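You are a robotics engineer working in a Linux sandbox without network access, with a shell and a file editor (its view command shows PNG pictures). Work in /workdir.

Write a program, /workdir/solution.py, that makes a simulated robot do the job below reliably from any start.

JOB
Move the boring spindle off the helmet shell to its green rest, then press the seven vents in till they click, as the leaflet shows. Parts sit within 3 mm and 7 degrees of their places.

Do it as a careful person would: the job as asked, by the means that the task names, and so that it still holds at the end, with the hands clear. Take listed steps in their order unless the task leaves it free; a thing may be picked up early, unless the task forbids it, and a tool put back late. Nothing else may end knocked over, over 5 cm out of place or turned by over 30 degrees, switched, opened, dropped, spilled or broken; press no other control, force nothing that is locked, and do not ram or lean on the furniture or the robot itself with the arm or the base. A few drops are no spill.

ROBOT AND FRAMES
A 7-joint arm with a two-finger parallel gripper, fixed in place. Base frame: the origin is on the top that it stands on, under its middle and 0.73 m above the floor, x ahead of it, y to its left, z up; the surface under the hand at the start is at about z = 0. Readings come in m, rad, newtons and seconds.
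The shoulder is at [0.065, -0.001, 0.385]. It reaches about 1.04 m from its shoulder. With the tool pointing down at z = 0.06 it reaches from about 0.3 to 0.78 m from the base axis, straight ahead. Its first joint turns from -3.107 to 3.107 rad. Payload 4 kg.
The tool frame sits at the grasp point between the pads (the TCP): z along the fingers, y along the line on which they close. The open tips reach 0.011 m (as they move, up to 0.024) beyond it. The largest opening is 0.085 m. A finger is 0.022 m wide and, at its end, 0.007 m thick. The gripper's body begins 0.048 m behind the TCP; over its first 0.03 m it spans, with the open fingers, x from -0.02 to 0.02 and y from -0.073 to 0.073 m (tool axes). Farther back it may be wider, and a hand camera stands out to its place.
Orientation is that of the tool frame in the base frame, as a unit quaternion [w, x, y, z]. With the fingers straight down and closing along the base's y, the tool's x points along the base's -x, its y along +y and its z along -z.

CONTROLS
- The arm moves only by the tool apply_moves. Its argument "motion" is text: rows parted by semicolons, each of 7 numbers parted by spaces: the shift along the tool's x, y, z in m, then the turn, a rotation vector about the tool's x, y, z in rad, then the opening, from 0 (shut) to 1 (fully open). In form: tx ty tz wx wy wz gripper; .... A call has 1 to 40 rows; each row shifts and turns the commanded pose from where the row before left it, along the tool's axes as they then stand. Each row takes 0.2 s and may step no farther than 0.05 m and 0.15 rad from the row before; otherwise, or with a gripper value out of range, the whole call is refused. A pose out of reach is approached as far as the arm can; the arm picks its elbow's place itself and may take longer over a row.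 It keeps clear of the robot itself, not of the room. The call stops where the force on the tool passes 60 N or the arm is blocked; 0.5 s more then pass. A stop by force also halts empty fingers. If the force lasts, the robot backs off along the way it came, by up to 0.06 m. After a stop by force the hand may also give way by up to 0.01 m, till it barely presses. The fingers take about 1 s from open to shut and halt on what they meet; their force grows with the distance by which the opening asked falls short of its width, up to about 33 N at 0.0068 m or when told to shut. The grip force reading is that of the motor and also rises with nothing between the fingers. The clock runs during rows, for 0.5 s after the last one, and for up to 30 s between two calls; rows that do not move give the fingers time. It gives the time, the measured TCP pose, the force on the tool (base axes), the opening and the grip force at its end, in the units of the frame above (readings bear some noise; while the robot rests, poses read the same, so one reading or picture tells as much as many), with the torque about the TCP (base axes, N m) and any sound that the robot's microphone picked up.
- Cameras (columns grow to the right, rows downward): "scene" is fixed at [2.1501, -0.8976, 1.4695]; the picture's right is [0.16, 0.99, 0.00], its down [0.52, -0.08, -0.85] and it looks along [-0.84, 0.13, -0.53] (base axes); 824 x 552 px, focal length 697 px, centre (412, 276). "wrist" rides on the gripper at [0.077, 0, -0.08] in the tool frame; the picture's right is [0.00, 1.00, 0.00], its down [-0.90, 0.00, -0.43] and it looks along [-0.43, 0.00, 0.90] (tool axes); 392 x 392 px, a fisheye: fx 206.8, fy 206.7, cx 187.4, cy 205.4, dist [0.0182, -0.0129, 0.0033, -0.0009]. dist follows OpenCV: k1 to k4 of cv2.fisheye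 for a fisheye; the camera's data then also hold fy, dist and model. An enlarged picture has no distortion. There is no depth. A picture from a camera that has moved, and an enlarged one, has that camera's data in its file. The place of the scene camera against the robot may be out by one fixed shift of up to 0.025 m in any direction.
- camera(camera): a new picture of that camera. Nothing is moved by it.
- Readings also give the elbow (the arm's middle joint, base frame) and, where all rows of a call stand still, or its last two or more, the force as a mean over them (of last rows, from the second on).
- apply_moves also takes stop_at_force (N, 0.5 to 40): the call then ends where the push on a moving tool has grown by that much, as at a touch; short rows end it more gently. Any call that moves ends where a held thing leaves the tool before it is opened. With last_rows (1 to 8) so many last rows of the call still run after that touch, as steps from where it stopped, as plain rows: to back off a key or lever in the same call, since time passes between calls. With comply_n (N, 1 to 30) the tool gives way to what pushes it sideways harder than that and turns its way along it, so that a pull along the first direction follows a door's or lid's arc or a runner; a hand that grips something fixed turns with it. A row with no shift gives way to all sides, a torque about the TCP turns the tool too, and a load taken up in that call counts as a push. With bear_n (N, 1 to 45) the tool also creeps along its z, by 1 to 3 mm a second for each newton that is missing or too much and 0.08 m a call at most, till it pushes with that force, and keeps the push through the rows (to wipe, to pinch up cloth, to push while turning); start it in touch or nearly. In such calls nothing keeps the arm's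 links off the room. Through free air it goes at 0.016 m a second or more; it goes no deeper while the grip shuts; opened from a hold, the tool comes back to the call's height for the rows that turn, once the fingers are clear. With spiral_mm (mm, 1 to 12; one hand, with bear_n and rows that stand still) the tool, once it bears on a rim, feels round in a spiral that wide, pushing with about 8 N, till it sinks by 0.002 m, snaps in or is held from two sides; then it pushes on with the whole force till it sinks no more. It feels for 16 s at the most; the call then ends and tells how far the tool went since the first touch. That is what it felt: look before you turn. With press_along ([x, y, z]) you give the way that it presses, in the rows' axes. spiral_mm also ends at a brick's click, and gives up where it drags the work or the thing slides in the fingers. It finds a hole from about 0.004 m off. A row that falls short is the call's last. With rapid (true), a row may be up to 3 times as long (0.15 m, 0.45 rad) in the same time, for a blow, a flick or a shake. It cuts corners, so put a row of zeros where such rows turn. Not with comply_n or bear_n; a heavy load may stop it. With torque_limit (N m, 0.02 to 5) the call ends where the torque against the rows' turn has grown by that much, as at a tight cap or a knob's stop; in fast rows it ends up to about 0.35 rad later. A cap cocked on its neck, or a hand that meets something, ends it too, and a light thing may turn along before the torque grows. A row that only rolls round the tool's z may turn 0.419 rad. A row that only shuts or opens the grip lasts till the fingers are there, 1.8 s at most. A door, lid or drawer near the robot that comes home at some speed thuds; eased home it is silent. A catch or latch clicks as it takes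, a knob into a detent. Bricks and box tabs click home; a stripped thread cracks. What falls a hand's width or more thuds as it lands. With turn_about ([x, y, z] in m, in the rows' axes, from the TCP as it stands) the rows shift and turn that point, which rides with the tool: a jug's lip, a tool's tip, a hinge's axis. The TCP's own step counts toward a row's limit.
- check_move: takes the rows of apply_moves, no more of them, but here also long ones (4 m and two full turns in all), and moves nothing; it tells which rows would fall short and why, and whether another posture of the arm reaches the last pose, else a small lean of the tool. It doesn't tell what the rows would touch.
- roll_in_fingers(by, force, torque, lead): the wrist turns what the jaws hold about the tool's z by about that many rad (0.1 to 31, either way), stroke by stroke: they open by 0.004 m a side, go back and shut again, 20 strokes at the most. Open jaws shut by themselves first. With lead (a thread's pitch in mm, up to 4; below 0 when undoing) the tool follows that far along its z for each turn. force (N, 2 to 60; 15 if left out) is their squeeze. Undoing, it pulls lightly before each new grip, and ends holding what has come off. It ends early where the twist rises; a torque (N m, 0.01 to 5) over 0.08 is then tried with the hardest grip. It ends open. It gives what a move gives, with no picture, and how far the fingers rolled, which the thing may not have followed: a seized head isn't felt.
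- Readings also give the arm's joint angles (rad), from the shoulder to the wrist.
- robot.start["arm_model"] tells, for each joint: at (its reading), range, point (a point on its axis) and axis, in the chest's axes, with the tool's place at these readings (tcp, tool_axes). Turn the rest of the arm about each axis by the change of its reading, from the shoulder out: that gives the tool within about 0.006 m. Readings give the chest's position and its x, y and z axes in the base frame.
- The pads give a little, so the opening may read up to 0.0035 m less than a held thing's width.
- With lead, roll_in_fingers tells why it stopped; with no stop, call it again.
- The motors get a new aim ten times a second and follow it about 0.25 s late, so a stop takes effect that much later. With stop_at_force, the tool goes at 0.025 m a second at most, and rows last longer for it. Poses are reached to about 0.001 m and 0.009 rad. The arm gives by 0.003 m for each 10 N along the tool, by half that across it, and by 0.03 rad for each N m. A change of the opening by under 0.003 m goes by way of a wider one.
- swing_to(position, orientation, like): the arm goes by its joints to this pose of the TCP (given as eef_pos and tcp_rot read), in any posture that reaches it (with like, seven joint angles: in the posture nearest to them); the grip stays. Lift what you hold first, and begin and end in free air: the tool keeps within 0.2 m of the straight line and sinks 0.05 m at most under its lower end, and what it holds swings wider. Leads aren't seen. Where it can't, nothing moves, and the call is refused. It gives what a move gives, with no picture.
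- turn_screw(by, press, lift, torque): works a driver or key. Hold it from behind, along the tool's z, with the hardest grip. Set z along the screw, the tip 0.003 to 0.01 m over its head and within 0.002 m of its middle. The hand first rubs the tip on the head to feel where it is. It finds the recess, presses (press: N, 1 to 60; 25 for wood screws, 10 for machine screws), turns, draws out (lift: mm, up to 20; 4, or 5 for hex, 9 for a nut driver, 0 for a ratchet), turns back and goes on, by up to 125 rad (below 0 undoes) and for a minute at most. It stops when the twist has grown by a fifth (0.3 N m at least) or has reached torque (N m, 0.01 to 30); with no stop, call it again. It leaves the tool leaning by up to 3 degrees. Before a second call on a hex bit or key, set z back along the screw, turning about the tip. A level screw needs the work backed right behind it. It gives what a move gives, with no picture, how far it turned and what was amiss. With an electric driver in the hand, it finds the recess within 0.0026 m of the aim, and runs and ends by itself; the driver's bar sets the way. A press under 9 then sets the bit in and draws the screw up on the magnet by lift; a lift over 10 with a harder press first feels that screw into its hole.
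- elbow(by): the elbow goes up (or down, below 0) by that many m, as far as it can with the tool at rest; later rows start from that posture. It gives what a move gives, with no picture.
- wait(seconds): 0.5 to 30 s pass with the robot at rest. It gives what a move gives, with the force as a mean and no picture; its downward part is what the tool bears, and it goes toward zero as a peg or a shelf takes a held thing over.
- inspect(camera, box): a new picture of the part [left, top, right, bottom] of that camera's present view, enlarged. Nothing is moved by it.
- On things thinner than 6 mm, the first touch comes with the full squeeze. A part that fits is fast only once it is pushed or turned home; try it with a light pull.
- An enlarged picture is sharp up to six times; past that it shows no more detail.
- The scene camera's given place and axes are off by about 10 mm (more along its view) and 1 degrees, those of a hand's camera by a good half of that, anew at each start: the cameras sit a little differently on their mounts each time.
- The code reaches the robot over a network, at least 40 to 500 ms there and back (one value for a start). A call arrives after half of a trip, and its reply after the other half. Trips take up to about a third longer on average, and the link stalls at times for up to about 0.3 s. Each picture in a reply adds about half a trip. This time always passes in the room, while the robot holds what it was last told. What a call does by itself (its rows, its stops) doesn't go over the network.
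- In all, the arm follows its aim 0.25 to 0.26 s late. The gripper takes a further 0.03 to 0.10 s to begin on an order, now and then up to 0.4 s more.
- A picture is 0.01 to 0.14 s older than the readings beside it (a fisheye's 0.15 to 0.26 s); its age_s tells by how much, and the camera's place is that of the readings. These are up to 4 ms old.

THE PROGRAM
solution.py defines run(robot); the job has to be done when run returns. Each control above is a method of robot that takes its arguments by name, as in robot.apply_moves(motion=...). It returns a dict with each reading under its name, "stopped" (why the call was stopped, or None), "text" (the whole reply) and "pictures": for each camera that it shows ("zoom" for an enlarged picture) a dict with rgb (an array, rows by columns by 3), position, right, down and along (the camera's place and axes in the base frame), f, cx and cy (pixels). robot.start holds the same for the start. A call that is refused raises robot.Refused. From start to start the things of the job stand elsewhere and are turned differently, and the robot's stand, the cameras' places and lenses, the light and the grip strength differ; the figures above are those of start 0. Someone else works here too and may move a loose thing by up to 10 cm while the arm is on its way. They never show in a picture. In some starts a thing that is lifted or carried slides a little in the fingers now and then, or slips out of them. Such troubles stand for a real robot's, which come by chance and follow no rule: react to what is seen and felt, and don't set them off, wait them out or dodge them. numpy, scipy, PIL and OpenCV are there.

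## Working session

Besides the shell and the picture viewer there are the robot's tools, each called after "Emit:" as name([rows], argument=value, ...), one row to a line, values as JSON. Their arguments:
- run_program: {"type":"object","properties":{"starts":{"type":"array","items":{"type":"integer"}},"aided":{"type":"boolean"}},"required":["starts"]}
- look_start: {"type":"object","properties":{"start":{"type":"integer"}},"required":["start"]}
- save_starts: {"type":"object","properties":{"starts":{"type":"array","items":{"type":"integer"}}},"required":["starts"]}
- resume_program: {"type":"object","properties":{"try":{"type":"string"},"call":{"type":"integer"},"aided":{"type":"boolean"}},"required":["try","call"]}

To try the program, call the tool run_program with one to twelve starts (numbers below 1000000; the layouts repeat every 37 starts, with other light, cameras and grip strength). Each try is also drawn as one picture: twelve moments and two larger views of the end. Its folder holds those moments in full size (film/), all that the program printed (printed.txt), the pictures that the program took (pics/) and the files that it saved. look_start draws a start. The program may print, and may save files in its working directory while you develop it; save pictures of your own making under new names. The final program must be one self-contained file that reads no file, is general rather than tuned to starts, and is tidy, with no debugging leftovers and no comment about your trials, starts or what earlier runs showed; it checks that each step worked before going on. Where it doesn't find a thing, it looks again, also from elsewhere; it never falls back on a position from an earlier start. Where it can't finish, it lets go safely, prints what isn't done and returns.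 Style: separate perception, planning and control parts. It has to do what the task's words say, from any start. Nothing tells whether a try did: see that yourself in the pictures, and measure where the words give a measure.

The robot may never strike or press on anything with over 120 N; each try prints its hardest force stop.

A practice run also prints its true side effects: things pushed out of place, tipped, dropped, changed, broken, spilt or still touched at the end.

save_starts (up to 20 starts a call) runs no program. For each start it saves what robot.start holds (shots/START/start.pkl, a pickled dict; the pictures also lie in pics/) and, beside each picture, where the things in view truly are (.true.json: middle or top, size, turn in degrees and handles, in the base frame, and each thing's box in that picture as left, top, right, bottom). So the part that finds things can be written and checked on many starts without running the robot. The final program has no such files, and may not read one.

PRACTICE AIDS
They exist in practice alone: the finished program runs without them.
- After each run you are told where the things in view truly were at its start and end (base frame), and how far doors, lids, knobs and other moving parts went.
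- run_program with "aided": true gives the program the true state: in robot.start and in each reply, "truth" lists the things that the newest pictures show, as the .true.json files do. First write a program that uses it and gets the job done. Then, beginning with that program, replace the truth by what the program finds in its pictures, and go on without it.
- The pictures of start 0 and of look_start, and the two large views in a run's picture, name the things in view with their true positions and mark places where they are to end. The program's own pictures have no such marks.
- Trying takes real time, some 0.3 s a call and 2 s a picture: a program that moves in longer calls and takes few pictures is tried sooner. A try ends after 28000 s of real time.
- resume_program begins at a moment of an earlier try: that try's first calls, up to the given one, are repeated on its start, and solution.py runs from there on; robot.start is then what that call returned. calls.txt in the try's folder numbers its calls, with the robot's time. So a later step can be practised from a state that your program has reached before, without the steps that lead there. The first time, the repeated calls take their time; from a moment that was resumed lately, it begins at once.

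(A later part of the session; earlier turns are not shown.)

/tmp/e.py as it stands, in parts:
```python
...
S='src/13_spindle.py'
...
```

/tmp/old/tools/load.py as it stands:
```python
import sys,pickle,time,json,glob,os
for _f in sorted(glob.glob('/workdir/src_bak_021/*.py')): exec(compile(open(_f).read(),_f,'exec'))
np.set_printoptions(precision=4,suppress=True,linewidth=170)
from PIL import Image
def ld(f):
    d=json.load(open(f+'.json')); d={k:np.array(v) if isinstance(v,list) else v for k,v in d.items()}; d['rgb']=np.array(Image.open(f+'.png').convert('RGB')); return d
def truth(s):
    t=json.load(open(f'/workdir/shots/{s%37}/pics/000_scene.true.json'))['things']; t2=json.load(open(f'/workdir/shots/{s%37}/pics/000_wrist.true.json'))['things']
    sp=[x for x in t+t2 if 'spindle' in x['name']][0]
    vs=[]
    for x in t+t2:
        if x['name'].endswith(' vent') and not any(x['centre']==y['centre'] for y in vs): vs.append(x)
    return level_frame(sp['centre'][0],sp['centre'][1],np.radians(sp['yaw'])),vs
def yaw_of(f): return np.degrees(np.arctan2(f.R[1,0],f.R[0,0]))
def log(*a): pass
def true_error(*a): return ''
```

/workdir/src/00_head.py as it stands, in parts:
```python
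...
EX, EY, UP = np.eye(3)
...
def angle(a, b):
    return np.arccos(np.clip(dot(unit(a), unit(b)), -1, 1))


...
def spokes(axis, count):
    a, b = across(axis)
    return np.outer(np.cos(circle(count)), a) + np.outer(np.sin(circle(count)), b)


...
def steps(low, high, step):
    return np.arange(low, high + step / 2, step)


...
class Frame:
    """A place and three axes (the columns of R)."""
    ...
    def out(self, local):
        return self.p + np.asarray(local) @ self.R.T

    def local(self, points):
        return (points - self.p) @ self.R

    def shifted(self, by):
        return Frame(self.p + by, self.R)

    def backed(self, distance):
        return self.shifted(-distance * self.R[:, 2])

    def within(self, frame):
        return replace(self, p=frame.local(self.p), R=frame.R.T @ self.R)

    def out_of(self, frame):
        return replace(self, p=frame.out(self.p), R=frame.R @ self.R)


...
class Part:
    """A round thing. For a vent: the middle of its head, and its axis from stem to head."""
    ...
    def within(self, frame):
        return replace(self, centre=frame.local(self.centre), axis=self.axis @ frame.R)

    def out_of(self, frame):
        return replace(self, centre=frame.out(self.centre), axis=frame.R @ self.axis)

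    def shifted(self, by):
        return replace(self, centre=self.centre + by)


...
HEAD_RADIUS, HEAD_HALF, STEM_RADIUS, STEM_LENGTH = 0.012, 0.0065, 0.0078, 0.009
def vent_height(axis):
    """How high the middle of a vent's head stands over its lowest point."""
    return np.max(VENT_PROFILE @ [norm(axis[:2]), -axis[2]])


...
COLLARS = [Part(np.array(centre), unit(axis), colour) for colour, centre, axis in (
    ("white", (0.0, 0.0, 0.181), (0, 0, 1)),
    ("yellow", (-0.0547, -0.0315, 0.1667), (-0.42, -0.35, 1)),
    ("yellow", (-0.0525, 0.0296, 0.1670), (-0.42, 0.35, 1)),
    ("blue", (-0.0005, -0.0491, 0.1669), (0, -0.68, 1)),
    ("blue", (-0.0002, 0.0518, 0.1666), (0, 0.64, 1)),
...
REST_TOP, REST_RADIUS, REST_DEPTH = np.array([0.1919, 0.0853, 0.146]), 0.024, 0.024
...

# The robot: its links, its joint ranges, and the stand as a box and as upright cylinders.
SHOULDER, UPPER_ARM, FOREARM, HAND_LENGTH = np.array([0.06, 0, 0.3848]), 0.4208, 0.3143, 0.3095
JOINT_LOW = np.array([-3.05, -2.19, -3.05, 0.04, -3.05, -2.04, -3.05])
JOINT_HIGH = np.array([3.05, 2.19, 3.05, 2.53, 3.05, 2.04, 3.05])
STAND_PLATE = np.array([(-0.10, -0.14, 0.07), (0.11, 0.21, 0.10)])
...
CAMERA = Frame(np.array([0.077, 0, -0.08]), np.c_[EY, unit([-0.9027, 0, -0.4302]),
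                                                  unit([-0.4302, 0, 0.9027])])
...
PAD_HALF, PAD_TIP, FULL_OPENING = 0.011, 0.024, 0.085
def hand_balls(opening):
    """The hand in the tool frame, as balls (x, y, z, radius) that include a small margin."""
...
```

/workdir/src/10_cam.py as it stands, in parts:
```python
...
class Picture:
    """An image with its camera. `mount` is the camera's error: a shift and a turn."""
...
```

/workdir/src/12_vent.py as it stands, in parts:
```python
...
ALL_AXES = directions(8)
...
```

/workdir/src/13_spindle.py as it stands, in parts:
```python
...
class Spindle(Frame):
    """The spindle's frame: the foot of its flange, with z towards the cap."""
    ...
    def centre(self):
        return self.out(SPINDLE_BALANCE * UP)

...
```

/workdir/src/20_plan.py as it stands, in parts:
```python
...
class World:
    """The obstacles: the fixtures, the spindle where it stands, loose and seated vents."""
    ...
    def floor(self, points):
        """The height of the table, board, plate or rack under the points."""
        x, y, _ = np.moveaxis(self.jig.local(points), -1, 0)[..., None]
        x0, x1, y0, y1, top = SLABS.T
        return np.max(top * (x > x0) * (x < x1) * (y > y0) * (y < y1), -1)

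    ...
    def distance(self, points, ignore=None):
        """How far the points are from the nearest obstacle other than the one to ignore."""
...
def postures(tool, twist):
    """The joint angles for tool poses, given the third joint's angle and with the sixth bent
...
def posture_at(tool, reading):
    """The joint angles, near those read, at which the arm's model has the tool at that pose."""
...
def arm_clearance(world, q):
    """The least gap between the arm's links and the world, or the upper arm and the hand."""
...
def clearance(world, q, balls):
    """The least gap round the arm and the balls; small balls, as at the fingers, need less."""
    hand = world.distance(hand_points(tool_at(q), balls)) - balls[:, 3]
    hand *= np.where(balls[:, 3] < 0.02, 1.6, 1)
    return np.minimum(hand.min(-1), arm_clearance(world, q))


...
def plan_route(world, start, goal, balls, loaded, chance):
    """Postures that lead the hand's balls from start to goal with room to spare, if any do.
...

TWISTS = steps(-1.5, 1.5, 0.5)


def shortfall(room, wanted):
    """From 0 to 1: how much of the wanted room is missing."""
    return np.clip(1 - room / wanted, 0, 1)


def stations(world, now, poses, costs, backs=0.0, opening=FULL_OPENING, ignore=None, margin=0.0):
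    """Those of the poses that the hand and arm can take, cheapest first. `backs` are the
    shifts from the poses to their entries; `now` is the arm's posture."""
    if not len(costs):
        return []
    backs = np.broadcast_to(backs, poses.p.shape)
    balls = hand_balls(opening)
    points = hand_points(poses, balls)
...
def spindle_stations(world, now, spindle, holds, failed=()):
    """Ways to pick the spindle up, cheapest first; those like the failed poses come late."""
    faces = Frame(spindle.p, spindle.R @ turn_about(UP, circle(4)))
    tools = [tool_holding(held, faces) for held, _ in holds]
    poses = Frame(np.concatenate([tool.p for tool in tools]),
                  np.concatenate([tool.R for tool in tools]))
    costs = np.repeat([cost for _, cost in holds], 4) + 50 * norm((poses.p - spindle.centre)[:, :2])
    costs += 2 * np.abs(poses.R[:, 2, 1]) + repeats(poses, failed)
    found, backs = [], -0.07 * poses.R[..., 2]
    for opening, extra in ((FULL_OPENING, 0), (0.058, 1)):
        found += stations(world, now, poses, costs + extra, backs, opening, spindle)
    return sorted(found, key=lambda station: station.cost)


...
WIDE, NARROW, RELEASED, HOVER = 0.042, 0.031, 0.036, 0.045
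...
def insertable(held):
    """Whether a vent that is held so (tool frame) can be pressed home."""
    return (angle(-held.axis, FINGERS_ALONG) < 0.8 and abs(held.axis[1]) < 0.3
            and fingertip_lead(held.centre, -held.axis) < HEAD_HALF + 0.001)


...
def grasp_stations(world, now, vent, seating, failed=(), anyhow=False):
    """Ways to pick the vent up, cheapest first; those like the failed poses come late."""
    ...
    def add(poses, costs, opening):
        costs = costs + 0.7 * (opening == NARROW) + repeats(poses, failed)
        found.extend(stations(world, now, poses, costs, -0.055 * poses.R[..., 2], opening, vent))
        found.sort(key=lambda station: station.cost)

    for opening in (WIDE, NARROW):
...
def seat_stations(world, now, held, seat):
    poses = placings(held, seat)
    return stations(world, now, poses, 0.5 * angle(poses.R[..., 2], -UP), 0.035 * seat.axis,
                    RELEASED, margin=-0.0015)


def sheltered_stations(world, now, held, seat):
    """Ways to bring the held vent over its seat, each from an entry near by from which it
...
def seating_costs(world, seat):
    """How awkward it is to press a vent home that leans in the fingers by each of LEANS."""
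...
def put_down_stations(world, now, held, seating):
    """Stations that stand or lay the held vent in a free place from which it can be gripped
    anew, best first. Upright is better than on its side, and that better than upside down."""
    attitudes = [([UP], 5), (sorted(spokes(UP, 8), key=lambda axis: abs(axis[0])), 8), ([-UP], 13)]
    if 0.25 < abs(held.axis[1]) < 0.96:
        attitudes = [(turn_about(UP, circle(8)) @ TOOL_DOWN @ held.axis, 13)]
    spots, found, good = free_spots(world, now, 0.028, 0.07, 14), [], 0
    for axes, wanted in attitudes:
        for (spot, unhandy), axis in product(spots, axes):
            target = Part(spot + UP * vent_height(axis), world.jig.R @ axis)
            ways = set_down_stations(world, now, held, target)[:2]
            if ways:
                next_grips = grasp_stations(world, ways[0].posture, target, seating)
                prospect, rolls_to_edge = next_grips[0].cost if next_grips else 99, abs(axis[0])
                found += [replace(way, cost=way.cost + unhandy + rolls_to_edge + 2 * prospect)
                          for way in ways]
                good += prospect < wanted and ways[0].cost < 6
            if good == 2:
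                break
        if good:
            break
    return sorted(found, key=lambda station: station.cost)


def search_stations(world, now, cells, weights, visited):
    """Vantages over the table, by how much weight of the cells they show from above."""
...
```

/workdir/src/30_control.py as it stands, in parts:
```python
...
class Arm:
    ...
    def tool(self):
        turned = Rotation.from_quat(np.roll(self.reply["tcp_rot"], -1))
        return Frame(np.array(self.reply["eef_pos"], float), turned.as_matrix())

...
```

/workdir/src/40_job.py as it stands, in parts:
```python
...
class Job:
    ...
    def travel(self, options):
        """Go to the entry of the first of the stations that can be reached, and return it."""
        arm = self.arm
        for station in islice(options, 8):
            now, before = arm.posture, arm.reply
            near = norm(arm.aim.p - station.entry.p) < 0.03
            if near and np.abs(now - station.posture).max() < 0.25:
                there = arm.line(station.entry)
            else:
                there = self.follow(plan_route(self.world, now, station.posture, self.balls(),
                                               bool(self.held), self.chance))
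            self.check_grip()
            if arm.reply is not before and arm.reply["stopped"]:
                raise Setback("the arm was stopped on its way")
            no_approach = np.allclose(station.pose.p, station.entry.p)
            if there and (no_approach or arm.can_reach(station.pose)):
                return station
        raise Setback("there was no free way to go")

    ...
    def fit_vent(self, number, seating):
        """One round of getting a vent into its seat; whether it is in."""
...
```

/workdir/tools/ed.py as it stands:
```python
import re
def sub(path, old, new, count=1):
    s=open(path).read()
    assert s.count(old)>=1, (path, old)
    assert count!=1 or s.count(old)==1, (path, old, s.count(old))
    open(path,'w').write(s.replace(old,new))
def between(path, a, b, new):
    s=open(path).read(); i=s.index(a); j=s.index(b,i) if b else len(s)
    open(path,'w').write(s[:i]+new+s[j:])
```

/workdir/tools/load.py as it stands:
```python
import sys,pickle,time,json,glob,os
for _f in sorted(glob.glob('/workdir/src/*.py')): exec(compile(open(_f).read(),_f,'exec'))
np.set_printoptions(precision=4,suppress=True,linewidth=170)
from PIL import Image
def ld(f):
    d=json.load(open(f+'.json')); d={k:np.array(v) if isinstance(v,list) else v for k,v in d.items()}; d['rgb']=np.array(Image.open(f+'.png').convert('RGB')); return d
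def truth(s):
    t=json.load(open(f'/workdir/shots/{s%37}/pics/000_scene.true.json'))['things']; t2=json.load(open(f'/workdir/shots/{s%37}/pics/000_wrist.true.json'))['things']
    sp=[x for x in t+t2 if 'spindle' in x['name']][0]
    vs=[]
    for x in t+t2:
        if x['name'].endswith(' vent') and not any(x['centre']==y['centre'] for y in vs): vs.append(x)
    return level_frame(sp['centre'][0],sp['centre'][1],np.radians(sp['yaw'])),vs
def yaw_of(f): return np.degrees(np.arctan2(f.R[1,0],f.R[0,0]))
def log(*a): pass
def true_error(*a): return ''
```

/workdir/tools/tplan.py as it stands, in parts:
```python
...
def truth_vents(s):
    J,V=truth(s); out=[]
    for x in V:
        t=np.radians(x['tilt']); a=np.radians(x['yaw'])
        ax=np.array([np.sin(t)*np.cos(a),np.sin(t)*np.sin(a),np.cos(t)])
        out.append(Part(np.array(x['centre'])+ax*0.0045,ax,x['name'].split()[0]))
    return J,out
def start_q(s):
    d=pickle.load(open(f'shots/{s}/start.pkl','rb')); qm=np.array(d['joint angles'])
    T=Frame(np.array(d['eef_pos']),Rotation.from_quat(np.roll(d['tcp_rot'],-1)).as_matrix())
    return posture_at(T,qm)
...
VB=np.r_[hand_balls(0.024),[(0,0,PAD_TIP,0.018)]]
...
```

Emit:
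run_program(starts=[48,49,50,51,52,53,54,55,56,57,58,59])

```text
start 48: the program ran to its end; ended at 410 s after 266 calls; force stops 0; side effects: none; picture: runs/022_start48/film.png
truly, at the start (base frame, m): boring spindle middle [0.488, -0.026, 0.242], turned -45.0 degrees; red vent middle [0.323, -0.149, 0.011], turned -24.0 degrees; blue vent middle [0.709, -0.26, 0.022], turned 174.0 degrees; yellow vent middle [0.37, 0.272, 0.021], turned 156.0 degrees; yellow vent middle [0.631, -0.379, 0.021], turned -69.0 degrees; blue vent middle [0.219, 0.097, 0.021], turned -125.0 degrees; red vent middle [0.796, -0.173, 0.021], turned 86.0 degrees; white vent middle [0.285, 0.146, 0.021], turned -163.0 degrees
truly, at the end (base frame, m): boring spindle middle [0.685, -0.101, 0.206], turned -46.0 degrees; red vent middle [0.502, -0.081, 0.169], turned 38.0 degrees; blue vent middle [0.526, 0.013, 0.169], turned -122.0 degrees; yellow vent middle [0.426, -0.009, 0.168], turned 58.0 degrees; yellow vent middle [0.472, 0.034, 0.168], turned 25.0 degrees; blue vent middle [0.452, -0.061, 0.169], turned -86.0 degrees; red vent middle [0.549, -0.042, 0.168], turned 80.0 degrees; white vent middle [0.488, -0.026, 0.183], turned -117.0 degrees; helmet shell jig middle [0.513, -0.049, 0.095], turned -45.0 degrees; shell vent kit board middle [0.497, -0.04, 0.011], turned -45.0 degrees
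Done: the spindle is on its rest and the seven vents have clicked in.

start 49: the program ran to its end; ended at 811 s after 491 calls; force stops 0; side effects: none; picture: runs/022_start49/film.png
truly, at the start (base frame, m): boring spindle middle [0.414, 0.277, 0.242], turned 0.0 degrees; red vent middle [0.158, 0.076, 0.012], turned 1.0 degrees; blue vent middle [0.536, 0.074, 0.011], turned -102.0 degrees; yellow vent middle [0.199, 0.091, 0.011], turned -9.0 degrees; yellow vent middle [0.457, 0.073, 0.011], turned -82.0 degrees; blue vent middle [0.411, 0.504, 0.011], turned -148.0 degrees; red vent middle [0.694, 0.392, 0.021], turned 85.0 degrees; white vent middle [0.366, 0.098, 0.011], turned 78.0 degrees
truly, at the end (base frame, m): boring spindle middle [0.605, 0.363, 0.206], turned 0.0 degrees; red vent middle [0.467, 0.308, 0.168], turned -163.0 degrees; blue vent middle [0.413, 0.226, 0.169], turned -113.0 degrees; yellow vent middle [0.357, 0.245, 0.168], turned -38.0 degrees; yellow vent middle [0.359, 0.308, 0.168], turned -66.0 degrees; blue vent middle [0.413, 0.331, 0.168], turned 42.0 degrees; red vent middle [0.462, 0.248, 0.169], turned 104.0 degrees; white vent middle [0.413, 0.277, 0.183], turned 105.0 degrees; helmet shell jig middle [0.448, 0.278, 0.095], turned 0.0 degrees; shell vent kit board middle [0.43, 0.273, 0.011], turned 0.0 degrees
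Done: the spindle is on its rest and the seven vents have clicked in.

start 50: the program ran to its end; ended at 484 s after 297 calls; force stops 0; side effects: none; picture: runs/022_start50/film.png
truly, at the start (base frame, m): boring spindle middle [0.413, 0.277, 0.242], turned 0.0 degrees; red vent middle [0.416, 0.099, 0.011], turned 120.0 degrees; blue vent middle [0.705, 0.386, 0.021], turned 165.0 degrees; yellow vent middle [0.121, 0.256, 0.021], turned 108.0 degrees; yellow vent middle [0.767, 0.217, 0.021], turned -37.0 degrees; blue vent middle [0.222, 0.354, 0.021], turned -170.0 degrees; red vent middle [0.674, 0.181, 0.022], turned -18.0 degrees; white vent middle [0.457, 0.122, 0.021], turned 2.0 degrees; helmet shell jig middle [0.447, 0.278, 0.095], turned 0.0 degrees
truly, at the end (base frame, m): boring spindle middle [0.605, 0.363, 0.206], turned 0.0 degrees; red vent middle [0.462, 0.248, 0.168], turned 104.0 degrees; blue vent middle [0.413, 0.331, 0.168], turned -157.0 degrees; yellow vent middle [0.359, 0.308, 0.168], turned 68.0 degrees; yellow vent middle [0.357, 0.245, 0.169], turned 123.0 degrees; blue vent middle [0.412, 0.226, 0.168], turned 91.0 degrees; red vent middle [0.467, 0.309, 0.169], turned 59.0 degrees; white vent middle [0.413, 0.277, 0.183], turned 24.0 degrees; helmet shell jig middle [0.447, 0.278, 0.095], turned 0.0 degrees; shell vent kit board middle [0.43, 0.273, 0.011], turned 0.0 degrees
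Done: the spindle is on its rest and the seven vents have clicked in.

start 51: the program ran to its end; ended at 278 s after 128 calls; force stops 0; side effects: none; picture: runs/022_start51/film.png
truly, at the start (base frame, m): boring spindle middle [0.277, 0.487, 0.242], turned -90.0 degrees; red vent middle [0.092, 0.667, 0.011], turned -130.0 degrees; blue vent middle [0.114, 0.296, 0.021], turned -37.0 degrees; yellow vent middle [0.394, 0.787, 0.021], turned 46.0 degrees; yellow vent middle [0.36, 0.121, 0.021], turned 164.0 degrees; red vent middle [0.387, 0.225, 0.021], turned -158.0 degrees; white vent middle [0.303, 0.806, 0.021], turned 82.0 degrees; helmet shell jig middle [0.278, 0.453, 0.095], turned -90.0 degrees
truly, at the end (base frame, m): boring spindle middle [0.363, 0.295, 0.206], turned -90.0 degrees; yellow vent middle [0.36, 0.121, 0.021], turned 164.0 degrees; blue vent middle [0.306, 0.68, 0.021], turned 91.0 degrees; red vent middle [0.387, 0.225, 0.021], turned -158.0 degrees; white vent middle [0.062, 0.461, 0.012], turned -135.0 degrees; helmet shell jig middle [0.278, 0.453, 0.095], turned -90.0 degrees; shell vent kit board middle [0.273, 0.47, 0.011], turned -90.0 degrees
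Stopped, as there was no free way to go. Not done: white vent, yellow vent, yellow vent, blue vent, blue vent, red vent, red vent.

start 52: the program ran to its end; ended at 501 s after 302 calls; force stops 0; side effects: none; picture: runs/022_start52/film.png
truly, at the start (base frame, m): boring spindle middle [0.453, 0.01, 0.242], turned -45.0 degrees; red vent middle [0.276, -0.091, 0.011], turned 173.0 degrees; blue vent middle [0.603, -0.315, 0.021], turned -43.0 degrees; yellow vent middle [0.189, -0.014, 0.011], turned 105.0 degrees; yellow vent middle [0.493, -0.286, 0.011], turned -97.0 degrees; blue vent middle [0.382, 0.193, 0.022], turned 40.0 degrees; red vent middle [0.716, -0.26, 0.021], turned -122.0 degrees; white vent middle [0.18, 0.199, 0.021], turned 113.0 degrees
truly, at the end (base frame, m): boring spindle middle [0.649, -0.065, 0.206], turned -45.0 degrees; red vent middle [0.513, -0.006, 0.168], turned 15.0 degrees; blue vent middle [0.416, -0.025, 0.169], turned -128.0 degrees; yellow vent middle [0.436, 0.07, 0.168], turned 46.0 degrees; yellow vent middle [0.39, 0.027, 0.168], turned 43.0 degrees; blue vent middle [0.491, 0.048, 0.168], turned 162.0 degrees; red vent middle [0.467, -0.045, 0.169], turned 148.0 degrees; white vent middle [0.453, 0.01, 0.183], turned 31.0 degrees; helmet shell jig middle [0.478, -0.014, 0.095], turned -45.0 degrees; shell vent kit board middle [0.462, -0.005, 0.011], turned -45.0 degrees
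Done: the spindle is on its rest and the seven vents have clicked in.

start 53: the program ran to its end; ended at 776 s after 457 calls; force stops 0; side effects: none; picture: runs/022_start53/film.png
truly, at the start (base frame, m): boring spindle middle [0.363, 0.327, 0.242], turned 0.0 degrees; red vent middle [0.218, 0.149, 0.011], turned 136.0 degrees; blue vent middle [0.535, 0.544, 0.011], turned 12.0 degrees; yellow vent middle [0.402, 0.495, 0.011], turned -173.0 degrees; yellow vent middle [0.74, 0.256, 0.021], turned -70.0 degrees; blue vent middle [0.096, 0.414, 0.021], turned -99.0 degrees; red vent middle [0.434, 0.144, 0.011], turned -147.0 degrees; white vent middle [0.078, 0.333, 0.021], turned 74.0 degrees
truly, at the end (base frame, m): boring spindle middle [0.555, 0.413, 0.206], turned -1.0 degrees; red vent middle [0.417, 0.359, 0.168], turned 163.0 degrees; blue vent middle [0.362, 0.277, 0.168], turned 43.0 degrees; yellow vent middle [0.309, 0.358, 0.169], turned -94.0 degrees; yellow vent middle [0.307, 0.295, 0.168], turned 125.0 degrees; blue vent middle [0.363, 0.381, 0.169], turned 157.0 degrees; red vent middle [0.412, 0.298, 0.168], turned -123.0 degrees; white vent middle [0.363, 0.327, 0.183], turned -10.0 degrees; helmet shell jig middle [0.398, 0.328, 0.095], turned 0.0 degrees; shell vent kit board middle [0.38, 0.323, 0.011], turned 0.0 degrees
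Done: the spindle is on its rest and the seven vents have clicked in.

start 54: the program ran to its end; ended at 437 s after 243 calls; force stops 0; side effects: none; picture: runs/022_start54/film.png
truly, at the start (base frame, m): boring spindle middle [0.453, 0.01, 0.242], turned -45.0 degrees; red vent middle [0.232, 0.25, 0.021], turned 90.0 degrees; blue vent middle [0.723, -0.203, 0.021], turned 161.0 degrees; yellow vent middle [0.532, 0.193, 0.011], turned -77.0 degrees; yellow vent middle [0.762, -0.145, 0.021], turned -97.0 degrees; blue vent middle [0.243, 0.188, 0.021], turned -168.0 degrees; red vent middle [0.707, -0.119, 0.021], turned -4.0 degrees; white vent middle [0.281, 0.283, 0.021], turned -178.0 degrees
truly, at the end (base frame, m): boring spindle middle [0.649, -0.065, 0.206], turned -45.0 degrees; red vent middle [0.467, -0.045, 0.169], turned 132.0 degrees; blue vent middle [0.416, -0.025, 0.169], turned 31.0 degrees; yellow vent middle [0.39, 0.027, 0.168], turned 66.0 degrees; blue vent middle [0.49, 0.048, 0.168], turned 5.0 degrees; red vent middle [0.513, -0.006, 0.169], turned -64.0 degrees; white vent middle [0.453, 0.01, 0.183], turned -140.0 degrees; helmet shell jig middle [0.478, -0.014, 0.095], turned -45.0 degrees; shell vent kit board middle [0.462, -0.005, 0.011], turned -45.0 degrees
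Done: the spindle is on its rest and the seven vents have clicked in.

start 55: the program ran to its end; ended at 575 s after 316 calls; force stops 0; side effects: none; picture: runs/022_start55/film.png
truly, at the start (base frame, m): boring spindle middle [0.488, -0.026, 0.242], turned -45.0 degrees; red vent middle [0.305, -0.122, 0.011], turned -50.0 degrees; blue vent middle [0.467, -0.317, 0.011], turned 14.0 degrees; yellow vent middle [0.573, 0.17, 0.011], turned -86.0 degrees; yellow vent middle [0.748, -0.314, 0.021], turned -132.0 degrees; blue vent middle [0.368, -0.186, 0.011], turned 116.0 degrees; red vent middle [0.779, -0.175, 0.021], turned 43.0 degrees; white vent middle [0.202, -0.01, 0.011], turned -148.0 degrees; helmet shell jig middle [0.513, -0.049, 0.095], turned -45.0 degrees
truly, at the end (base frame, m): boring spindle middle [0.684, -0.1, 0.206], turned -46.0 degrees; red vent middle [0.549, -0.041, 0.168], turned -178.0 degrees; blue vent middle [0.526, 0.013, 0.169], turned 101.0 degrees; yellow vent middle [0.472, 0.034, 0.169], turned -121.0 degrees; yellow vent middle [0.426, -0.009, 0.168], turned 19.0 degrees; blue vent middle [0.452, -0.061, 0.169], turned 128.0 degrees; red vent middle [0.502, -0.081, 0.169], turned -33.0 degrees; white vent middle [0.488, -0.026, 0.183], turned -114.0 degrees; helmet shell jig middle [0.513, -0.049, 0.095], turned -45.0 degrees; shell vent kit board middle [0.497, -0.04, 0.011], turned -45.0 degrees
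Done: the spindle is on its rest and the seven vents have clicked in.

start 56: the program ran to its end; ended at 412 s after 272 calls; force stops 0; side effects: none; picture: runs/022_start56/film.png
truly, at the start (base frame, m): boring spindle middle [0.096, 0.488, 0.242], turned 45.0 degrees; red vent middle [-0.056, 0.238, 0.021], turned 126.0 degrees; blue vent middle [0.386, 0.69, 0.021], turned 154.0 degrees; yellow vent middle [-0.128, 0.433, 0.022], turned 80.0 degrees; yellow vent middle [0.323, 0.446, 0.011], turned -155.0 degrees; blue vent middle [-0.113, 0.256, 0.021], turned 18.0 degrees; red vent middle [0.425, 0.538, 0.011], turned 118.0 degrees; white vent middle [-0.202, 0.348, 0.021], turned -64.0 degrees; helmet shell jig middle [0.12, 0.513, 0.095], turned 45.0 degrees
truly, at the end (base frame, m): boring spindle middle [0.171, 0.685, 0.206], turned -46.0 degrees; red vent middle [0.112, 0.549, 0.169], turned -27.0 degrees; blue vent middle [0.131, 0.452, 0.169], turned 58.0 degrees; yellow vent middle [0.036, 0.472, 0.168], turned 150.0 degrees; yellow vent middle [0.079, 0.426, 0.168], turned -24.0 degrees; blue vent middle [0.058, 0.526, 0.168], turned -80.0 degrees; red vent middle [0.152, 0.502, 0.169], turned 120.0 degrees; white vent middle [0.096, 0.488, 0.183], turned -173.0 degrees; helmet shell jig middle [0.12, 0.513, 0.095], turned 45.0 degrees; shell vent kit board middle [0.111, 0.497, 0.011], turned 45.0 degrees
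Done: the spindle is on its rest and the seven vents have clicked in.

start 57: the program ran to its end; ended at 528 s after 322 calls; force stops 0; side effects: none; picture: runs/022_start57/film.png
truly, at the start (base frame, m): boring spindle middle [0.264, 0.327, 0.242], turned 0.0 degrees; red vent middle [0.162, 0.134, 0.011], turned -165.0 degrees; blue vent middle [0.402, 0.134, 0.011], turned -79.0 degrees; yellow vent middle [0.239, 0.504, 0.011], turned 159.0 degrees; yellow vent middle [0.369, 0.502, 0.011], turned 18.0 degrees; blue vent middle [-0.04, 0.264, 0.021], turned -147.0 degrees; red vent middle [0.521, 0.235, 0.021], turned 6.0 degrees; white vent middle [0.067, 0.392, 0.022], turned -98.0 degrees; shell vent leaflet middle [-0.048, 0.599, 0.133], turned 1.0 degrees
truly, at the end (base frame, m): boring spindle middle [0.455, 0.413, 0.206], turned 1.0 degrees; red vent middle [0.318, 0.359, 0.168], turned 110.0 degrees; blue vent middle [0.263, 0.381, 0.168], turned 9.0 degrees; yellow vent middle [0.209, 0.358, 0.168], turned -152.0 degrees; yellow vent middle [0.207, 0.295, 0.169], turned -19.0 degrees; blue vent middle [0.262, 0.276, 0.169], turned -108.0 degrees; red vent middle [0.312, 0.298, 0.168], turned -36.0 degrees; white vent middle [0.264, 0.327, 0.183], turned -135.0 degrees; helmet shell jig middle [0.298, 0.328, 0.095], turned 0.0 degrees; shell vent kit board middle [0.28, 0.323, 0.011], turned 0.0 degrees
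Done: the spindle is on its rest and the seven vents have clicked in.

start 58: the program ran to its end; ended at 740 s after 379 calls; force stops 0; side effects: none; picture: runs/022_start58/film.png
truly, at the start (base frame, m): boring spindle middle [0.414, 0.327, 0.242], turned 0.0 degrees; red vent middle [0.428, 0.166, 0.021], turned -4.0 degrees; blue vent middle [0.497, 0.172, 0.021], turned 174.0 degrees; yellow vent middle [0.285, 0.165, 0.021], turned 9.0 degrees; yellow vent middle [0.638, 0.17, 0.021], turned -112.0 degrees; blue vent middle [0.152, 0.237, 0.021], turned -14.0 degrees; red vent middle [0.75, 0.352, 0.021], turned 173.0 degrees; white vent middle [0.359, 0.104, 0.011], turned -8.0 degrees
truly, at the end (base frame, m): boring spindle middle [0.605, 0.413, 0.206], turned 89.0 degrees; red vent middle [0.462, 0.298, 0.169], turned -101.0 degrees; blue vent middle [0.413, 0.381, 0.168], turned 78.0 degrees; yellow vent middle [0.359, 0.358, 0.169], turned 40.0 degrees; yellow vent middle [0.357, 0.295, 0.168], turned 45.0 degrees; blue vent middle [0.412, 0.276, 0.169], turned 65.0 degrees; red vent middle [0.468, 0.358, 0.169], turned -146.0 degrees; white vent middle [0.413, 0.327, 0.183], turned 177.0 degrees; helmet shell jig middle [0.448, 0.328, 0.095], turned 0.0 degrees; shell vent kit board middle [0.43, 0.323, 0.011], turned 0.0 degrees
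Done: the spindle is on its rest and the seven vents have clicked in.

start 59: the program ran to its end; ended at 546 s after 326 calls; force stops 0; side effects: none; picture: runs/022_start59/film.png
truly, at the start (base frame, m): boring spindle middle [0.413, 0.327, 0.242], turned 0.0 degrees; red vent middle [0.256, 0.118, 0.011], turned -55.0 degrees; blue vent middle [0.587, 0.132, 0.011], turned 165.0 degrees; yellow vent middle [0.33, 0.13, 0.012], turned 149.0 degrees; yellow vent middle [0.441, 0.499, 0.011], turned -158.0 degrees; blue vent middle [0.135, 0.343, 0.022], turned 88.0 degrees; red vent middle [0.78, 0.398, 0.021], turned -22.0 degrees; white vent middle [0.428, 0.12, 0.011], turned -65.0 degrees
truly, at the end (base frame, m): boring spindle middle [0.605, 0.413, 0.206], turned -1.0 degrees; red vent middle [0.468, 0.359, 0.169], turned 126.0 degrees; blue vent middle [0.413, 0.276, 0.169], turned 161.0 degrees; yellow vent middle [0.359, 0.358, 0.168], turned -135.0 degrees; yellow vent middle [0.357, 0.295, 0.168], turned 174.0 degrees; blue vent middle [0.413, 0.381, 0.169], turned 81.0 degrees; red vent middle [0.462, 0.298, 0.169], turned -101.0 degrees; white vent middle [0.413, 0.327, 0.183], turned -43.0 degrees; helmet shell jig middle [0.448, 0.328, 0.095], turned 0.0 degrees; shell vent kit board middle [0.43, 0.323, 0.011], turned 0.0 degrees
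Done: the spindle is on its rest and the seven vents have clicked in.
```

View /workdir/runs/022_start51/film.png

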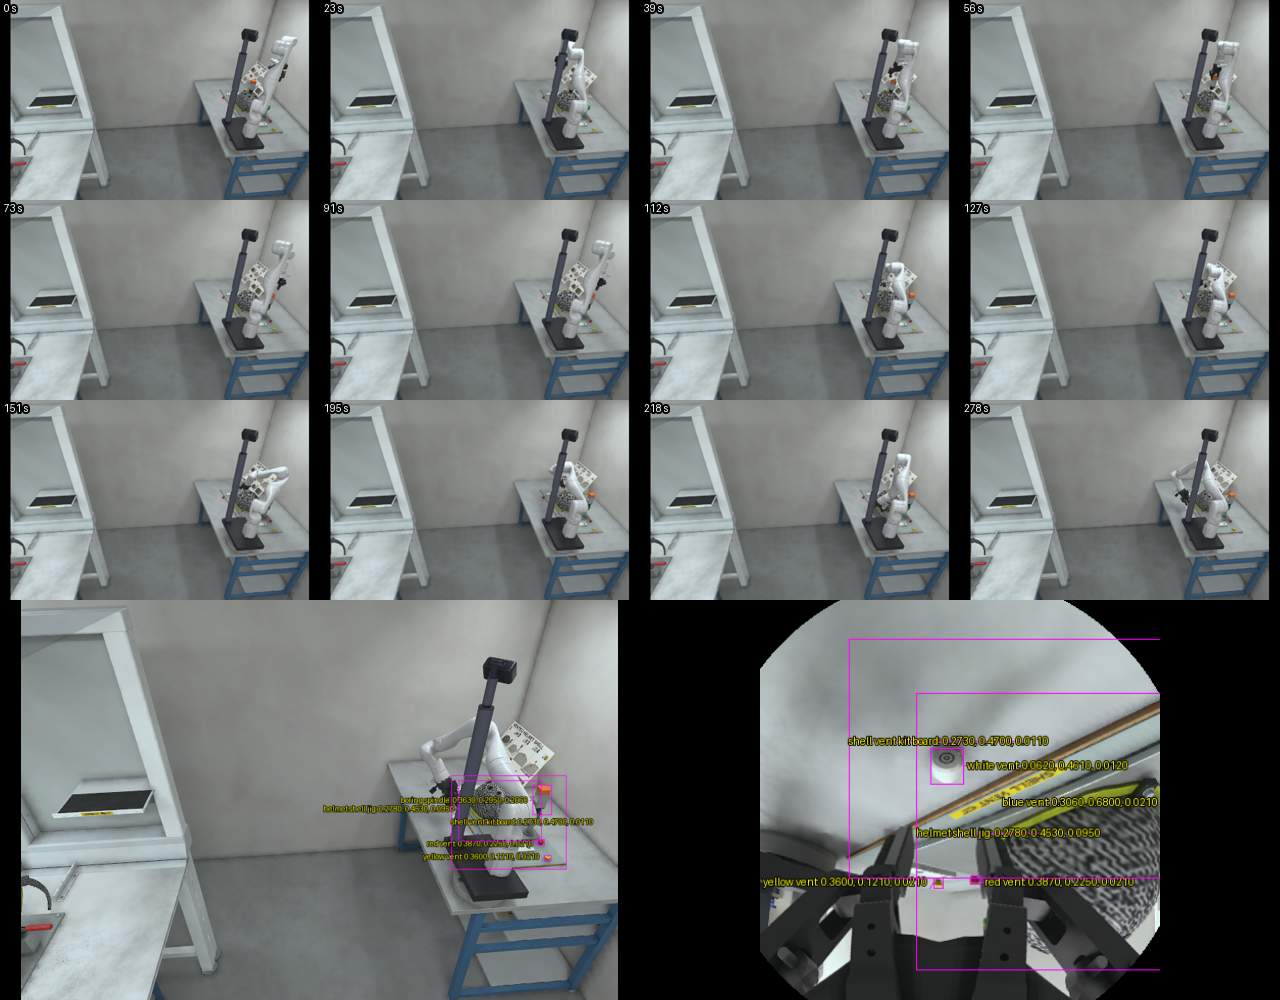

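```bash
cd /workdir && ls runs/022_start51 && tail -62 runs/022_start51/calls.txt | cut -c1-230; ls runs/022_start51/pics | grep png | tail -30 | tr '\n' ' '; cat tools/show.py
```

```text
calls.txt
film
film.png
pics
printed.txt
solution.py
67 119.3 s apply_moves
68 120.7 s apply_moves
69 122.4 s apply_moves
70 123.7 s wait
71 123.9 s inspect
72 126.8 s swing_to
73 129.0 s swing_to
74 130.3 s apply_moves
75 131.8 s apply_moves
76 134.6 s wait
77 134.8 s inspect
78 143.1 s swing_to
79 147.2 s swing_to
80 149.4 s swing_to
81 149.7 s check_move
82 150.8 s apply_moves
83 152.0 s wait
84 152.2 s inspect
85 155.8 s inspect
86 167.6 s swing_to
87 169.9 s swing_to
88 172.6 s swing_to
89 173.7 s swing_to
90 173.9 s check_move
91 175.0 s apply_moves
92 176.3 s wait
93 176.5 s inspect
94 180.8 s swing_to
95 181.1 s check_move
96 184.0 s apply_moves
97 185.5 s apply_moves
98 187.1 s apply_moves
99 188.4 s wait
100 188.6 s inspect
101 195.0 s swing_to
102 197.8 s swing_to
103 201.3 s swing_to
104 202.9 s swing_to
105 206.0 s swing_to
106 210.0 s swing_to
107 210.3 s check_move
108 211.5 s wait
109 211.7 s inspect
110 213.4 s apply_moves
111 216.3 s apply_moves
112 217.6 s apply_moves
113 219.4 s apply_moves
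114 224.4 s swing_to
115 228.9 s swing_to
116 229.1 s check_move
117 230.4 s wait
118 230.6 s inspect
119 233.6 s apply_moves
120 233.8 s check_move
121 236.8 s apply_moves
122 238.3 s apply_moves
123 239.9 s apply_moves
124 241.1 s wait
125 241.4 s inspect
126 273.7 s apply_moves
127 274.9 s apply_moves
128 278.0 s apply_moves
019_zoom.png 020_zoom.png 024_zoom.png 025_zoom.png 026_zoom.png 031_zoom.png 038_zoom.png 042_zoom.png 046_zoom.png 050_zoom.png 054_zoom.png 059_zoom.png 062_zoom.png 063_zoom.png 065_zoom.png 066_zoom.png 067_zoom.png 069_zoom.png 073_zoom.png 074_zoom.png 080_zoom.png 088_zoom.png 096_zoom.png 105_zoom.png 106_zoom.png 115_zoom.png 123_zoom.png 134_zoom.png 145_zoom.png 152_zoom.png import sys,glob
from PIL import Image,ImageDraw
r=sys.argv[1].split(':'); run=glob.glob(f'runs/{int(r[0]):03d}_start{r[1] if len(r)>1 else "*"}')[0]; a,b=int(sys.argv[2]),int(sys.argv[3]); cols=int(sys.argv[4]) if len(sys.argv)>4 else 5; sz=int(sys.argv[5]) if len(sys.argv)>5 else 300
fs=[f for f in sorted(glob.glob(run+'/pics/*.png'),key=lambda f:int(f.split('/')[-1].split('_')[0])) if a<=int(f.split('/')[-1].split('_')[0])<=b]
W=Image.new('RGB',(sz*cols,sz*((len(fs)+cols-1)//cols)))
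for k,f in enumerate(fs):
    i=Image.open(f).convert('RGB'); s=min(i.size); i=i.crop(((i.width-s)//2,0,(i.width+s)//2,s)).resize((sz,sz),Image.LANCZOS)
    ImageDraw.Draw(i).text((3,3),f.split('/')[-1],fill=(255,0,255)); W.paste(i,(sz*(k%cols),sz*(k//cols)))
W.save('view/a.png')
```

```bash
cd /workdir && cat > /tmp/t51.py <<'E'
exec(open('/workdir/tools/tplan.py').read().split("if __name__")[0])
J,V=truth_vents(51); w=World(J); w.spindle=Spindle(J.out(REST_TOP),J.R); w.loose=[v for v in V if v.colour!='white']
d=ld('runs/022_start51/pics/152_zoom'); d0=ld('runs/022_start51/pics/000_wrist')
print({k:v for k,v in d.items() if k!='rgb'})
E
python /tmp/t51.py; python tools/show.py 22:51 96 152 4 300; ls runs/022_start51/film
```

```text
{'position': array([-0.0266,  0.5501,  0.0735]), 'right': array([ 0.7071,  0.7071, -0.0028]), 'down': array([ 0.3478, -0.3444,  0.872 ]), 'along': array([ 0.6157, -0.6175, -0.4895]), 'f': 981.0, 'cx': 235.8, 'cy': 69.5, 'age_s': 0.182}
00_0s.png
01_23s.png
02_39s.png
03_56s.png
04_73s.png
05_91s.png
06_112s.png
07_127s.png
08_151s.png
09_195s.png
10_218s.png
11_278s.png
```

View /workdir/view/a.png

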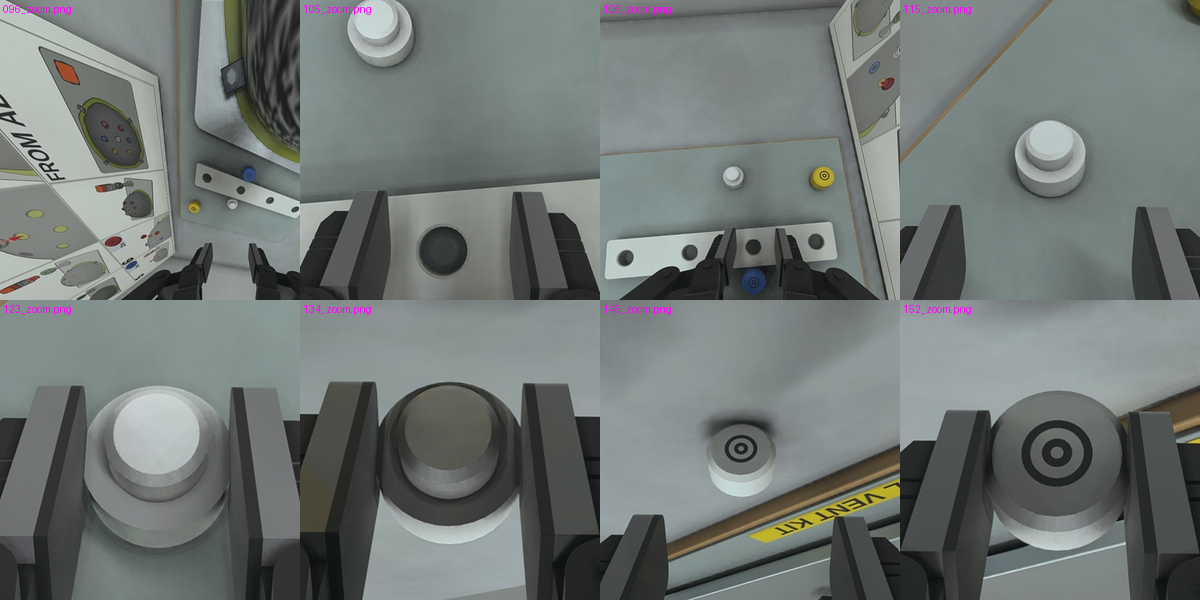

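```bash
cd /workdir && cat > /tmp/t51.py <<'E'
exec(open('/workdir/tools/tplan.py').read().split("if __name__")[0])
J,V=truth_vents(51); w=World(J); w.spindle=Spindle(J.out(REST_TOP),J.R); w.loose=[v for v in V if v.colour!='white']
pic=Picture(ld('runs/022_start51/pics/152_zoom'))
R=pic.given.R@CAMERA.R.T; tool=Frame(pic.given.p-R@CAMERA.p,R)
v=fit_vent(pic,tool.out([0,0,0.02]),ALL_AXES,0.012); held=v.within(tool); print(v,held,J.local(v.centre),insertable(held))
seat=COLLARS[0].shifted(UP*HEAD_HALF).out_of(J); sc=seating_costs(w,seat)
qs,room=postures(Frame(tool.p[None],tool.R[None]),TWISTS)
balls=np.r_[hand_balls(0.024),[(0,0,PAD_TIP,0.018)]]
for q,r in zip(qs,room):
    print(q,round(r,2),clearance(w,q,balls),arm_clearance(w,q))
for q,r in zip(qs,room):
    if r>0.06 and arm_clearance(w,q)>0:
        t=time.time(); S=put_down_stations(w,q,held,sc); print(q[2],len(S),time.time()-t)
        for s in S[:4]: print('  ',s.cost,J.local(s.pose.p),s.posture,len(plan_route(w,q,s.posture,balls,True,rng)))
E
python /tmp/t51.py
```

```text
Vent(centre=array([0.0535, 0.4646, 0.0294]), axis=array([-0.7055,  0.7087, -0.0002]), colour='white', score=np.float64(0.7335458768654161)) Vent(centre=array([ 0.0068, -0.0037,  0.0236]), axis=array([ 0.8171,  0.0023, -0.5764]), colour='white', score=np.float64(0.7335458768654161)) [ 0.0224 -0.2235  0.0294] False
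[ 1.3086  1.6788 -1.5     1.149   1.5666  2.0727 -0.1233] -0.03 0.023885577521579122 0.09456778841017807
[ 1.3892  1.4355 -1.      1.149   1.1484  1.7365 -0.0466] 0.3 0.02388557752157941 0.07898424954091865
[ 1.5671  1.2731 -0.5     1.149   0.7448  1.4771  0.1392] 0.56 0.023885577521579132 0.04223491743464672
[1.7926 1.2183 0.     1.149  0.321  1.326  0.3975] 0.71 -0.002601913161621075 -0.002601913161621075
[ 2.0182  1.2731  0.5     1.149  -0.1374  1.2986  0.7022] 0.74 -0.04751785183124956 -0.04751785183124956
[ 2.196   1.4355  1.      1.149  -0.6125  1.4163  1.0056] 0.62 -0.08461181073968642 -0.08461181073968642
[ 2.2766  1.6788  1.5     1.149  -1.0624  1.6728  1.2352] 0.37 -0.07832901344752743 -0.07832901344752743
-1.0 4 0.905503511428833
   3.6624616645866537 [ 0.0346 -0.2314  0.0246] [ 2.7598  1.5407  1.      1.7046 -0.3423  0.6472 -1.7298] 0
   4.013292495415061 [-0.0102 -0.2532  0.0246] [ 2.7904  1.5433  1.      1.7585 -0.343   0.4072 -1.5878] 0
   4.149488173461742 [ 0.0398 -0.2282  0.0246] [ 2.8692  1.5662  1.      1.9422 -0.602   0.2984 -1.376 ] 0
   4.302353017601865 [-0.0154 -0.2564  0.0246] [ 2.7918  1.8816  1.5     1.4975 -0.9656  1.0609 -1.2957] 0
-0.5 4 1.0912089347839355
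   3.6162256967159427 [ 0.0346 -0.2314  0.0246] [ 2.7598  1.5407  1.      1.7046 -0.3423  0.6472 -1.7298] 0
   3.9169479098406565 [-0.0102 -0.2532  0.0246] [ 2.7904  1.5433  1.      1.7585 -0.343   0.4072 -1.5878] 0
   3.978383973133435 [ 0.0398 -0.2282  0.0246] [ 2.8692  1.5662  1.      1.9422 -0.602   0.2984 -1.376 ] 0
   4.125882429366571 [-0.0154 -0.2564  0.0246] [ 2.7918  1.8816  1.5     1.4975 -0.9656  1.0609 -1.2957] 0
```

```bash
cd /workdir && python - <<'E'
import glob,re,numpy as np
for f in sorted(glob.glob('runs/0*_start*/log.txt')):
    q=np.array([np.array(m.replace(',',' ').split(),float) for m in re.findall(r' q \[([^\]]*)\]',open(f).read())])
    if len(q) and (q[:,0].max()>2.0 or q[:,0].min()<-1.6): k=q[:,0].argmax(); print(f,q[:,0].min(),q[k],(q[:,0]>2.2).sum())
import pickle
print(sorted(round(pickle.load(open(f'shots/{s}/start.pkl','rb'))['joint angles'][0],2) for s in range(37)))
E
sed -n 30,70p tools/tplan.py
```

```text
runs/016_start2/log.txt -2.529 [ 1.56   1.285 -0.944  1.988  1.299  1.56  -0.283] 0
runs/017_start8/log.txt -1.888 [ 1.358  0.572  0.698  2.119 -0.511  0.815 -2.758] 0
runs/020_start32/log.txt -2.224 [ 0.97  -0.26   0.696  1.496  0.353  1.613  1.314] 0
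runs/020_start34/log.txt -1.682 [ 0.435  0.88  -0.024  1.981 -0.093  0.831  0.843] 0
runs/021_start38/log.txt -1.819 [ 0.742  0.819  0.117  1.543  0.284  1.157 -1.211] 0
[-0.86, -0.86, -0.85, -0.85, -0.82, -0.79, -0.67, -0.66, -0.59, -0.58, -0.55, -0.45, -0.43, -0.24, -0.15, -0.11, 0.08, 0.12, 0.21, 0.29, 0.35, 0.49, 0.78, 0.94, 1.03, 1.03, 1.04, 1.16, 1.19, 1.31, 1.33, 1.46, 1.83, 2.06, 2.09, 2.1, 2.18]
        risk=sum((travel_time(a,b)+.7)*w.hazard(x).mean() for a,b,x in zip(r,r[1:],ways)); tr+=risk
        allr.append((s,J.local(np.concatenate(ways))))
        return f'{len(r)-1}({t:.0f}s {risk:.2f})'
    for c in COLLARS:
        vs=[v for v in w.loose if v.colour==c.colour]
        if not vs: o+=' | -'; continue
        v=vs[0]; o+=f' | {v.colour[0]}{np.degrees(angle(v.axis,UP)):.0f}'
        seat=c.shifted(c.axis*HEAD_HALF).out_of(J); sc=seating_costs(w,seat)
        for _ in range(4):
            st=grasp_stations(w,q,v,sc,(),True)
            if not st: o+=' NOGRASP'; w.loose.remove(v); break
            st=st[0]; held=v.within(st.pose); o+=f' c{st.cost:.1f}{"n" if st.opening<WIDE else ""} r'+go(st,False); w.loose.remove(v)
            q=posture_at(st.pose.shifted(0.011*UP).backed(0.018),q)
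            if insertable(held):
                t1=time.time(); ss=sheltered_stations(w,q,held,seat); ts=time.time()-t1
                o+=(','+go(ss[0],True) if ss else ' NOSEAT'); w.seated.append(seat); break
            t1=time.time(); p=next(((x,held.out_of(x.pose)) for x in put_down_stations(w,q,held,sc)),None); o+=f" P{time.time()-t1:.1f}s"
            if p is None: o+=' NOPUT'; break
            o+=','+go(p[0],True)+' put'; v=p[1]; w.loose.append(v)
    print(o,f' [{time.time()-t0:.0f}s, travel {tt:.0f} risk {tr:.2f} plan {np.mean(tp):.2f} {np.max(tp):.2f} shelter {ts:.2f}]',flush=True)
  pickle.dump(allr,open('/tmp/routes.pkl','wb'))
```

```bash
cd /workdir && python - <<'E'
exec(open('/workdir/tools/ed.py').read())
H,P,J='src/00_head.py','src/20_plan.py','src/40_job.py'
sub(H,"JOINT_HIGH = np.array([3.05,","JOINT_HIGH = np.array([2.6,")
sub(H,"""and the stand as a box and as upright cylinders.""","""and the stand as a box and as upright cylinders.
# The first joint's range ends at the stand's mast, as the arm cannot get round to its far side.""")
sub(P,"""            if good == 2:
                break
        if good:
            break
    return sorted(found, key=lambda station: station.cost)
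""","""            if good == 2:
                yield from cheapest_first(found)
                found, good = [], 0
        if good:
            yield from cheapest_first(found)
            found, good = [], 0
    yield from cheapest_first(found)
""")
s=open(P).read()
s=s.replace("return sorted(found, key=lambda station: station.cost)","return cheapest_first(found)")
open(P,'w').write(s)
sub(P,'''TWISTS = steps(-1.5, 1.5, 0.5)
''','''TWISTS = steps(-1.5, 1.5, 0.5)


def cheapest_first(found):
    return sorted(found, key=lambda station: station.cost)


def varied(options):
    """The stations in their order, but each more unlike the earlier ones than the last was."""
    given = []
    for station in options:
        if all(np.abs(station.posture - q).max() > 0.06 * (len(given) - 1) for q in given):
            given.append(station.posture)
            yield station
''')
sub(P,"""        found.extend(stations(world, now, poses, costs, -0.055 * poses.R[..., 2], opening, vent))
        found.sort(key=lambda station: station.cost)
""","""        backs = -0.055 * poses.R[..., 2]
        found[:] = cheapest_first(found + stations(world, now, poses, costs, backs, opening, vent))
""")
sub(J,"islice(options, 8)","islice(varied(options), 12)")
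E
cat > tools/tchain.py <<'E'
exec(open('/workdir/tools/tplan.py').read().split("if __name__")[0])
r=np.random.default_rng(int(sys.argv[1]))
def travel(w,q,opts,loaded):
    n=0
    for st in islice(varied(opts),12):
        n+=1
        if plan_route(w,q,st.posture,VB if loaded else hand_balls(WIDE),loaded,rng): return st,('' if n==1 else f'#{n}')
    return None,f' NOROUTE({n})'
for k in range(int(sys.argv[2])):
    s=r.integers(37); J,V=truth_vents(s); w=World(J); w.spindle=Spindle(J.out(REST_TOP),J.R); w.loose=[v for v in V if v.colour in('red','blue')]
    while True:
        pl=r.uniform([-0.4,-0.28],[0.4,0.24]); p=J.out([*pl,0]); t=np.radians(r.choice([180,180,90,62,0])); a=r.uniform(0,7); ax=np.array([np.sin(t)*np.cos(a),np.sin(t)*np.sin(a),np.cos(t)])
        p[2]=w.floor(p)+vent_height(ax)
        if w.distance(p[None]+0.006*UP)[0]>0.012 and np.ptp(w.floor(p+0.011*spokes(UP,12)))==0: break
    v=Part(p,ax,'yellow'); w.loose.append(v); c=COLLARS[r.integers(7)]; seat=c.shifted(c.axis*HEAD_HALF).out_of(J); sc=seating_costs(w,seat); q=start_q(s)
    o=f'{s:2} {pl} base{np.round(p[:2],2)} t{np.degrees(t):.0f}'
    for _ in range(9):
        st=grasp_stations(w,q,v,sc,(),True)
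        if not st: o+=' NOGRASP'; break
        st,m=travel(w,q,st,False); o+=m
        if st is None: break
        held=v.within(st.pose); o+=f' c{st.cost:.1f}'; w.loose.remove(v); q=posture_at(st.pose.shifted(0.011*UP).backed(0.018),st.posture)
        if insertable(held) and seat_stations(w,None,held,seat):
            st,m=travel(w,q,sheltered_stations(w,q,held,seat),True); o+=m+(' IN' if st else ''); break
        st,m=travel(w,q,put_down_stations(w,q,held,sc),True); o+=m
        if st is None: break
        v=held.out_of(st.pose); drop=v.centre[2]-w.floor(v.centre)-vent_height(v.axis); v=v.shifted(-drop*UP); w.loose.append(v); q=posture_at(st.pose.backed(0.055),st.posture); o+=f' put(J{np.round(J.local(v.centre)[:2],2)} t{np.degrees(angle(v.axis,UP)):.0f})'
    print(o,flush=True)
E
export OMP_NUM_THREADS=1 OPENBLAS_NUM_THREADS=1; python /tmp/t51.py 2>&1 | tail -3; (timeout 540 python tools/tchain.py 1 100 > /tmp/c1.txt 2>&1 & timeout 540 python tools/tchain.py 2 100 > /tmp/c2.txt 2>&1; wait); cat /tmp/c1.txt /tmp/c2.txt | wc -l; cat /tmp/c1.txt /tmp/c2.txt | grep -v ' IN$' | cut -c1-250; echo; cat /tmp/c1.txt /tmp/c2.txt | grep '#' | cut -c1-250
```

```text
    t=time.time(); S=put_down_stations(w,q,held,sc); print(q[2],len(S),time.time()-t)
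                                                                ~~~^^^
TypeError: object of type 'generator' has no len()
180
 4 [-0.3632 -0.1891] base[-0.    0.14] t62 NOGRASP
 4 [0.2459 0.1291] base[0.61 0.46] t90 NOGRASP
36 [-0.3477 -0.1936] base[0.03 0.15] t62 NOGRASP
31 [ 0.1033 -0.2742] base[0.05 0.13] t0 NOGRASP
 0 [-0.3102 -0.2013] base[-0.05  0.13] t0 NOGRASP
 4 [0.1495 0.0679] base[0.51 0.39] t0 NOGRASP
```

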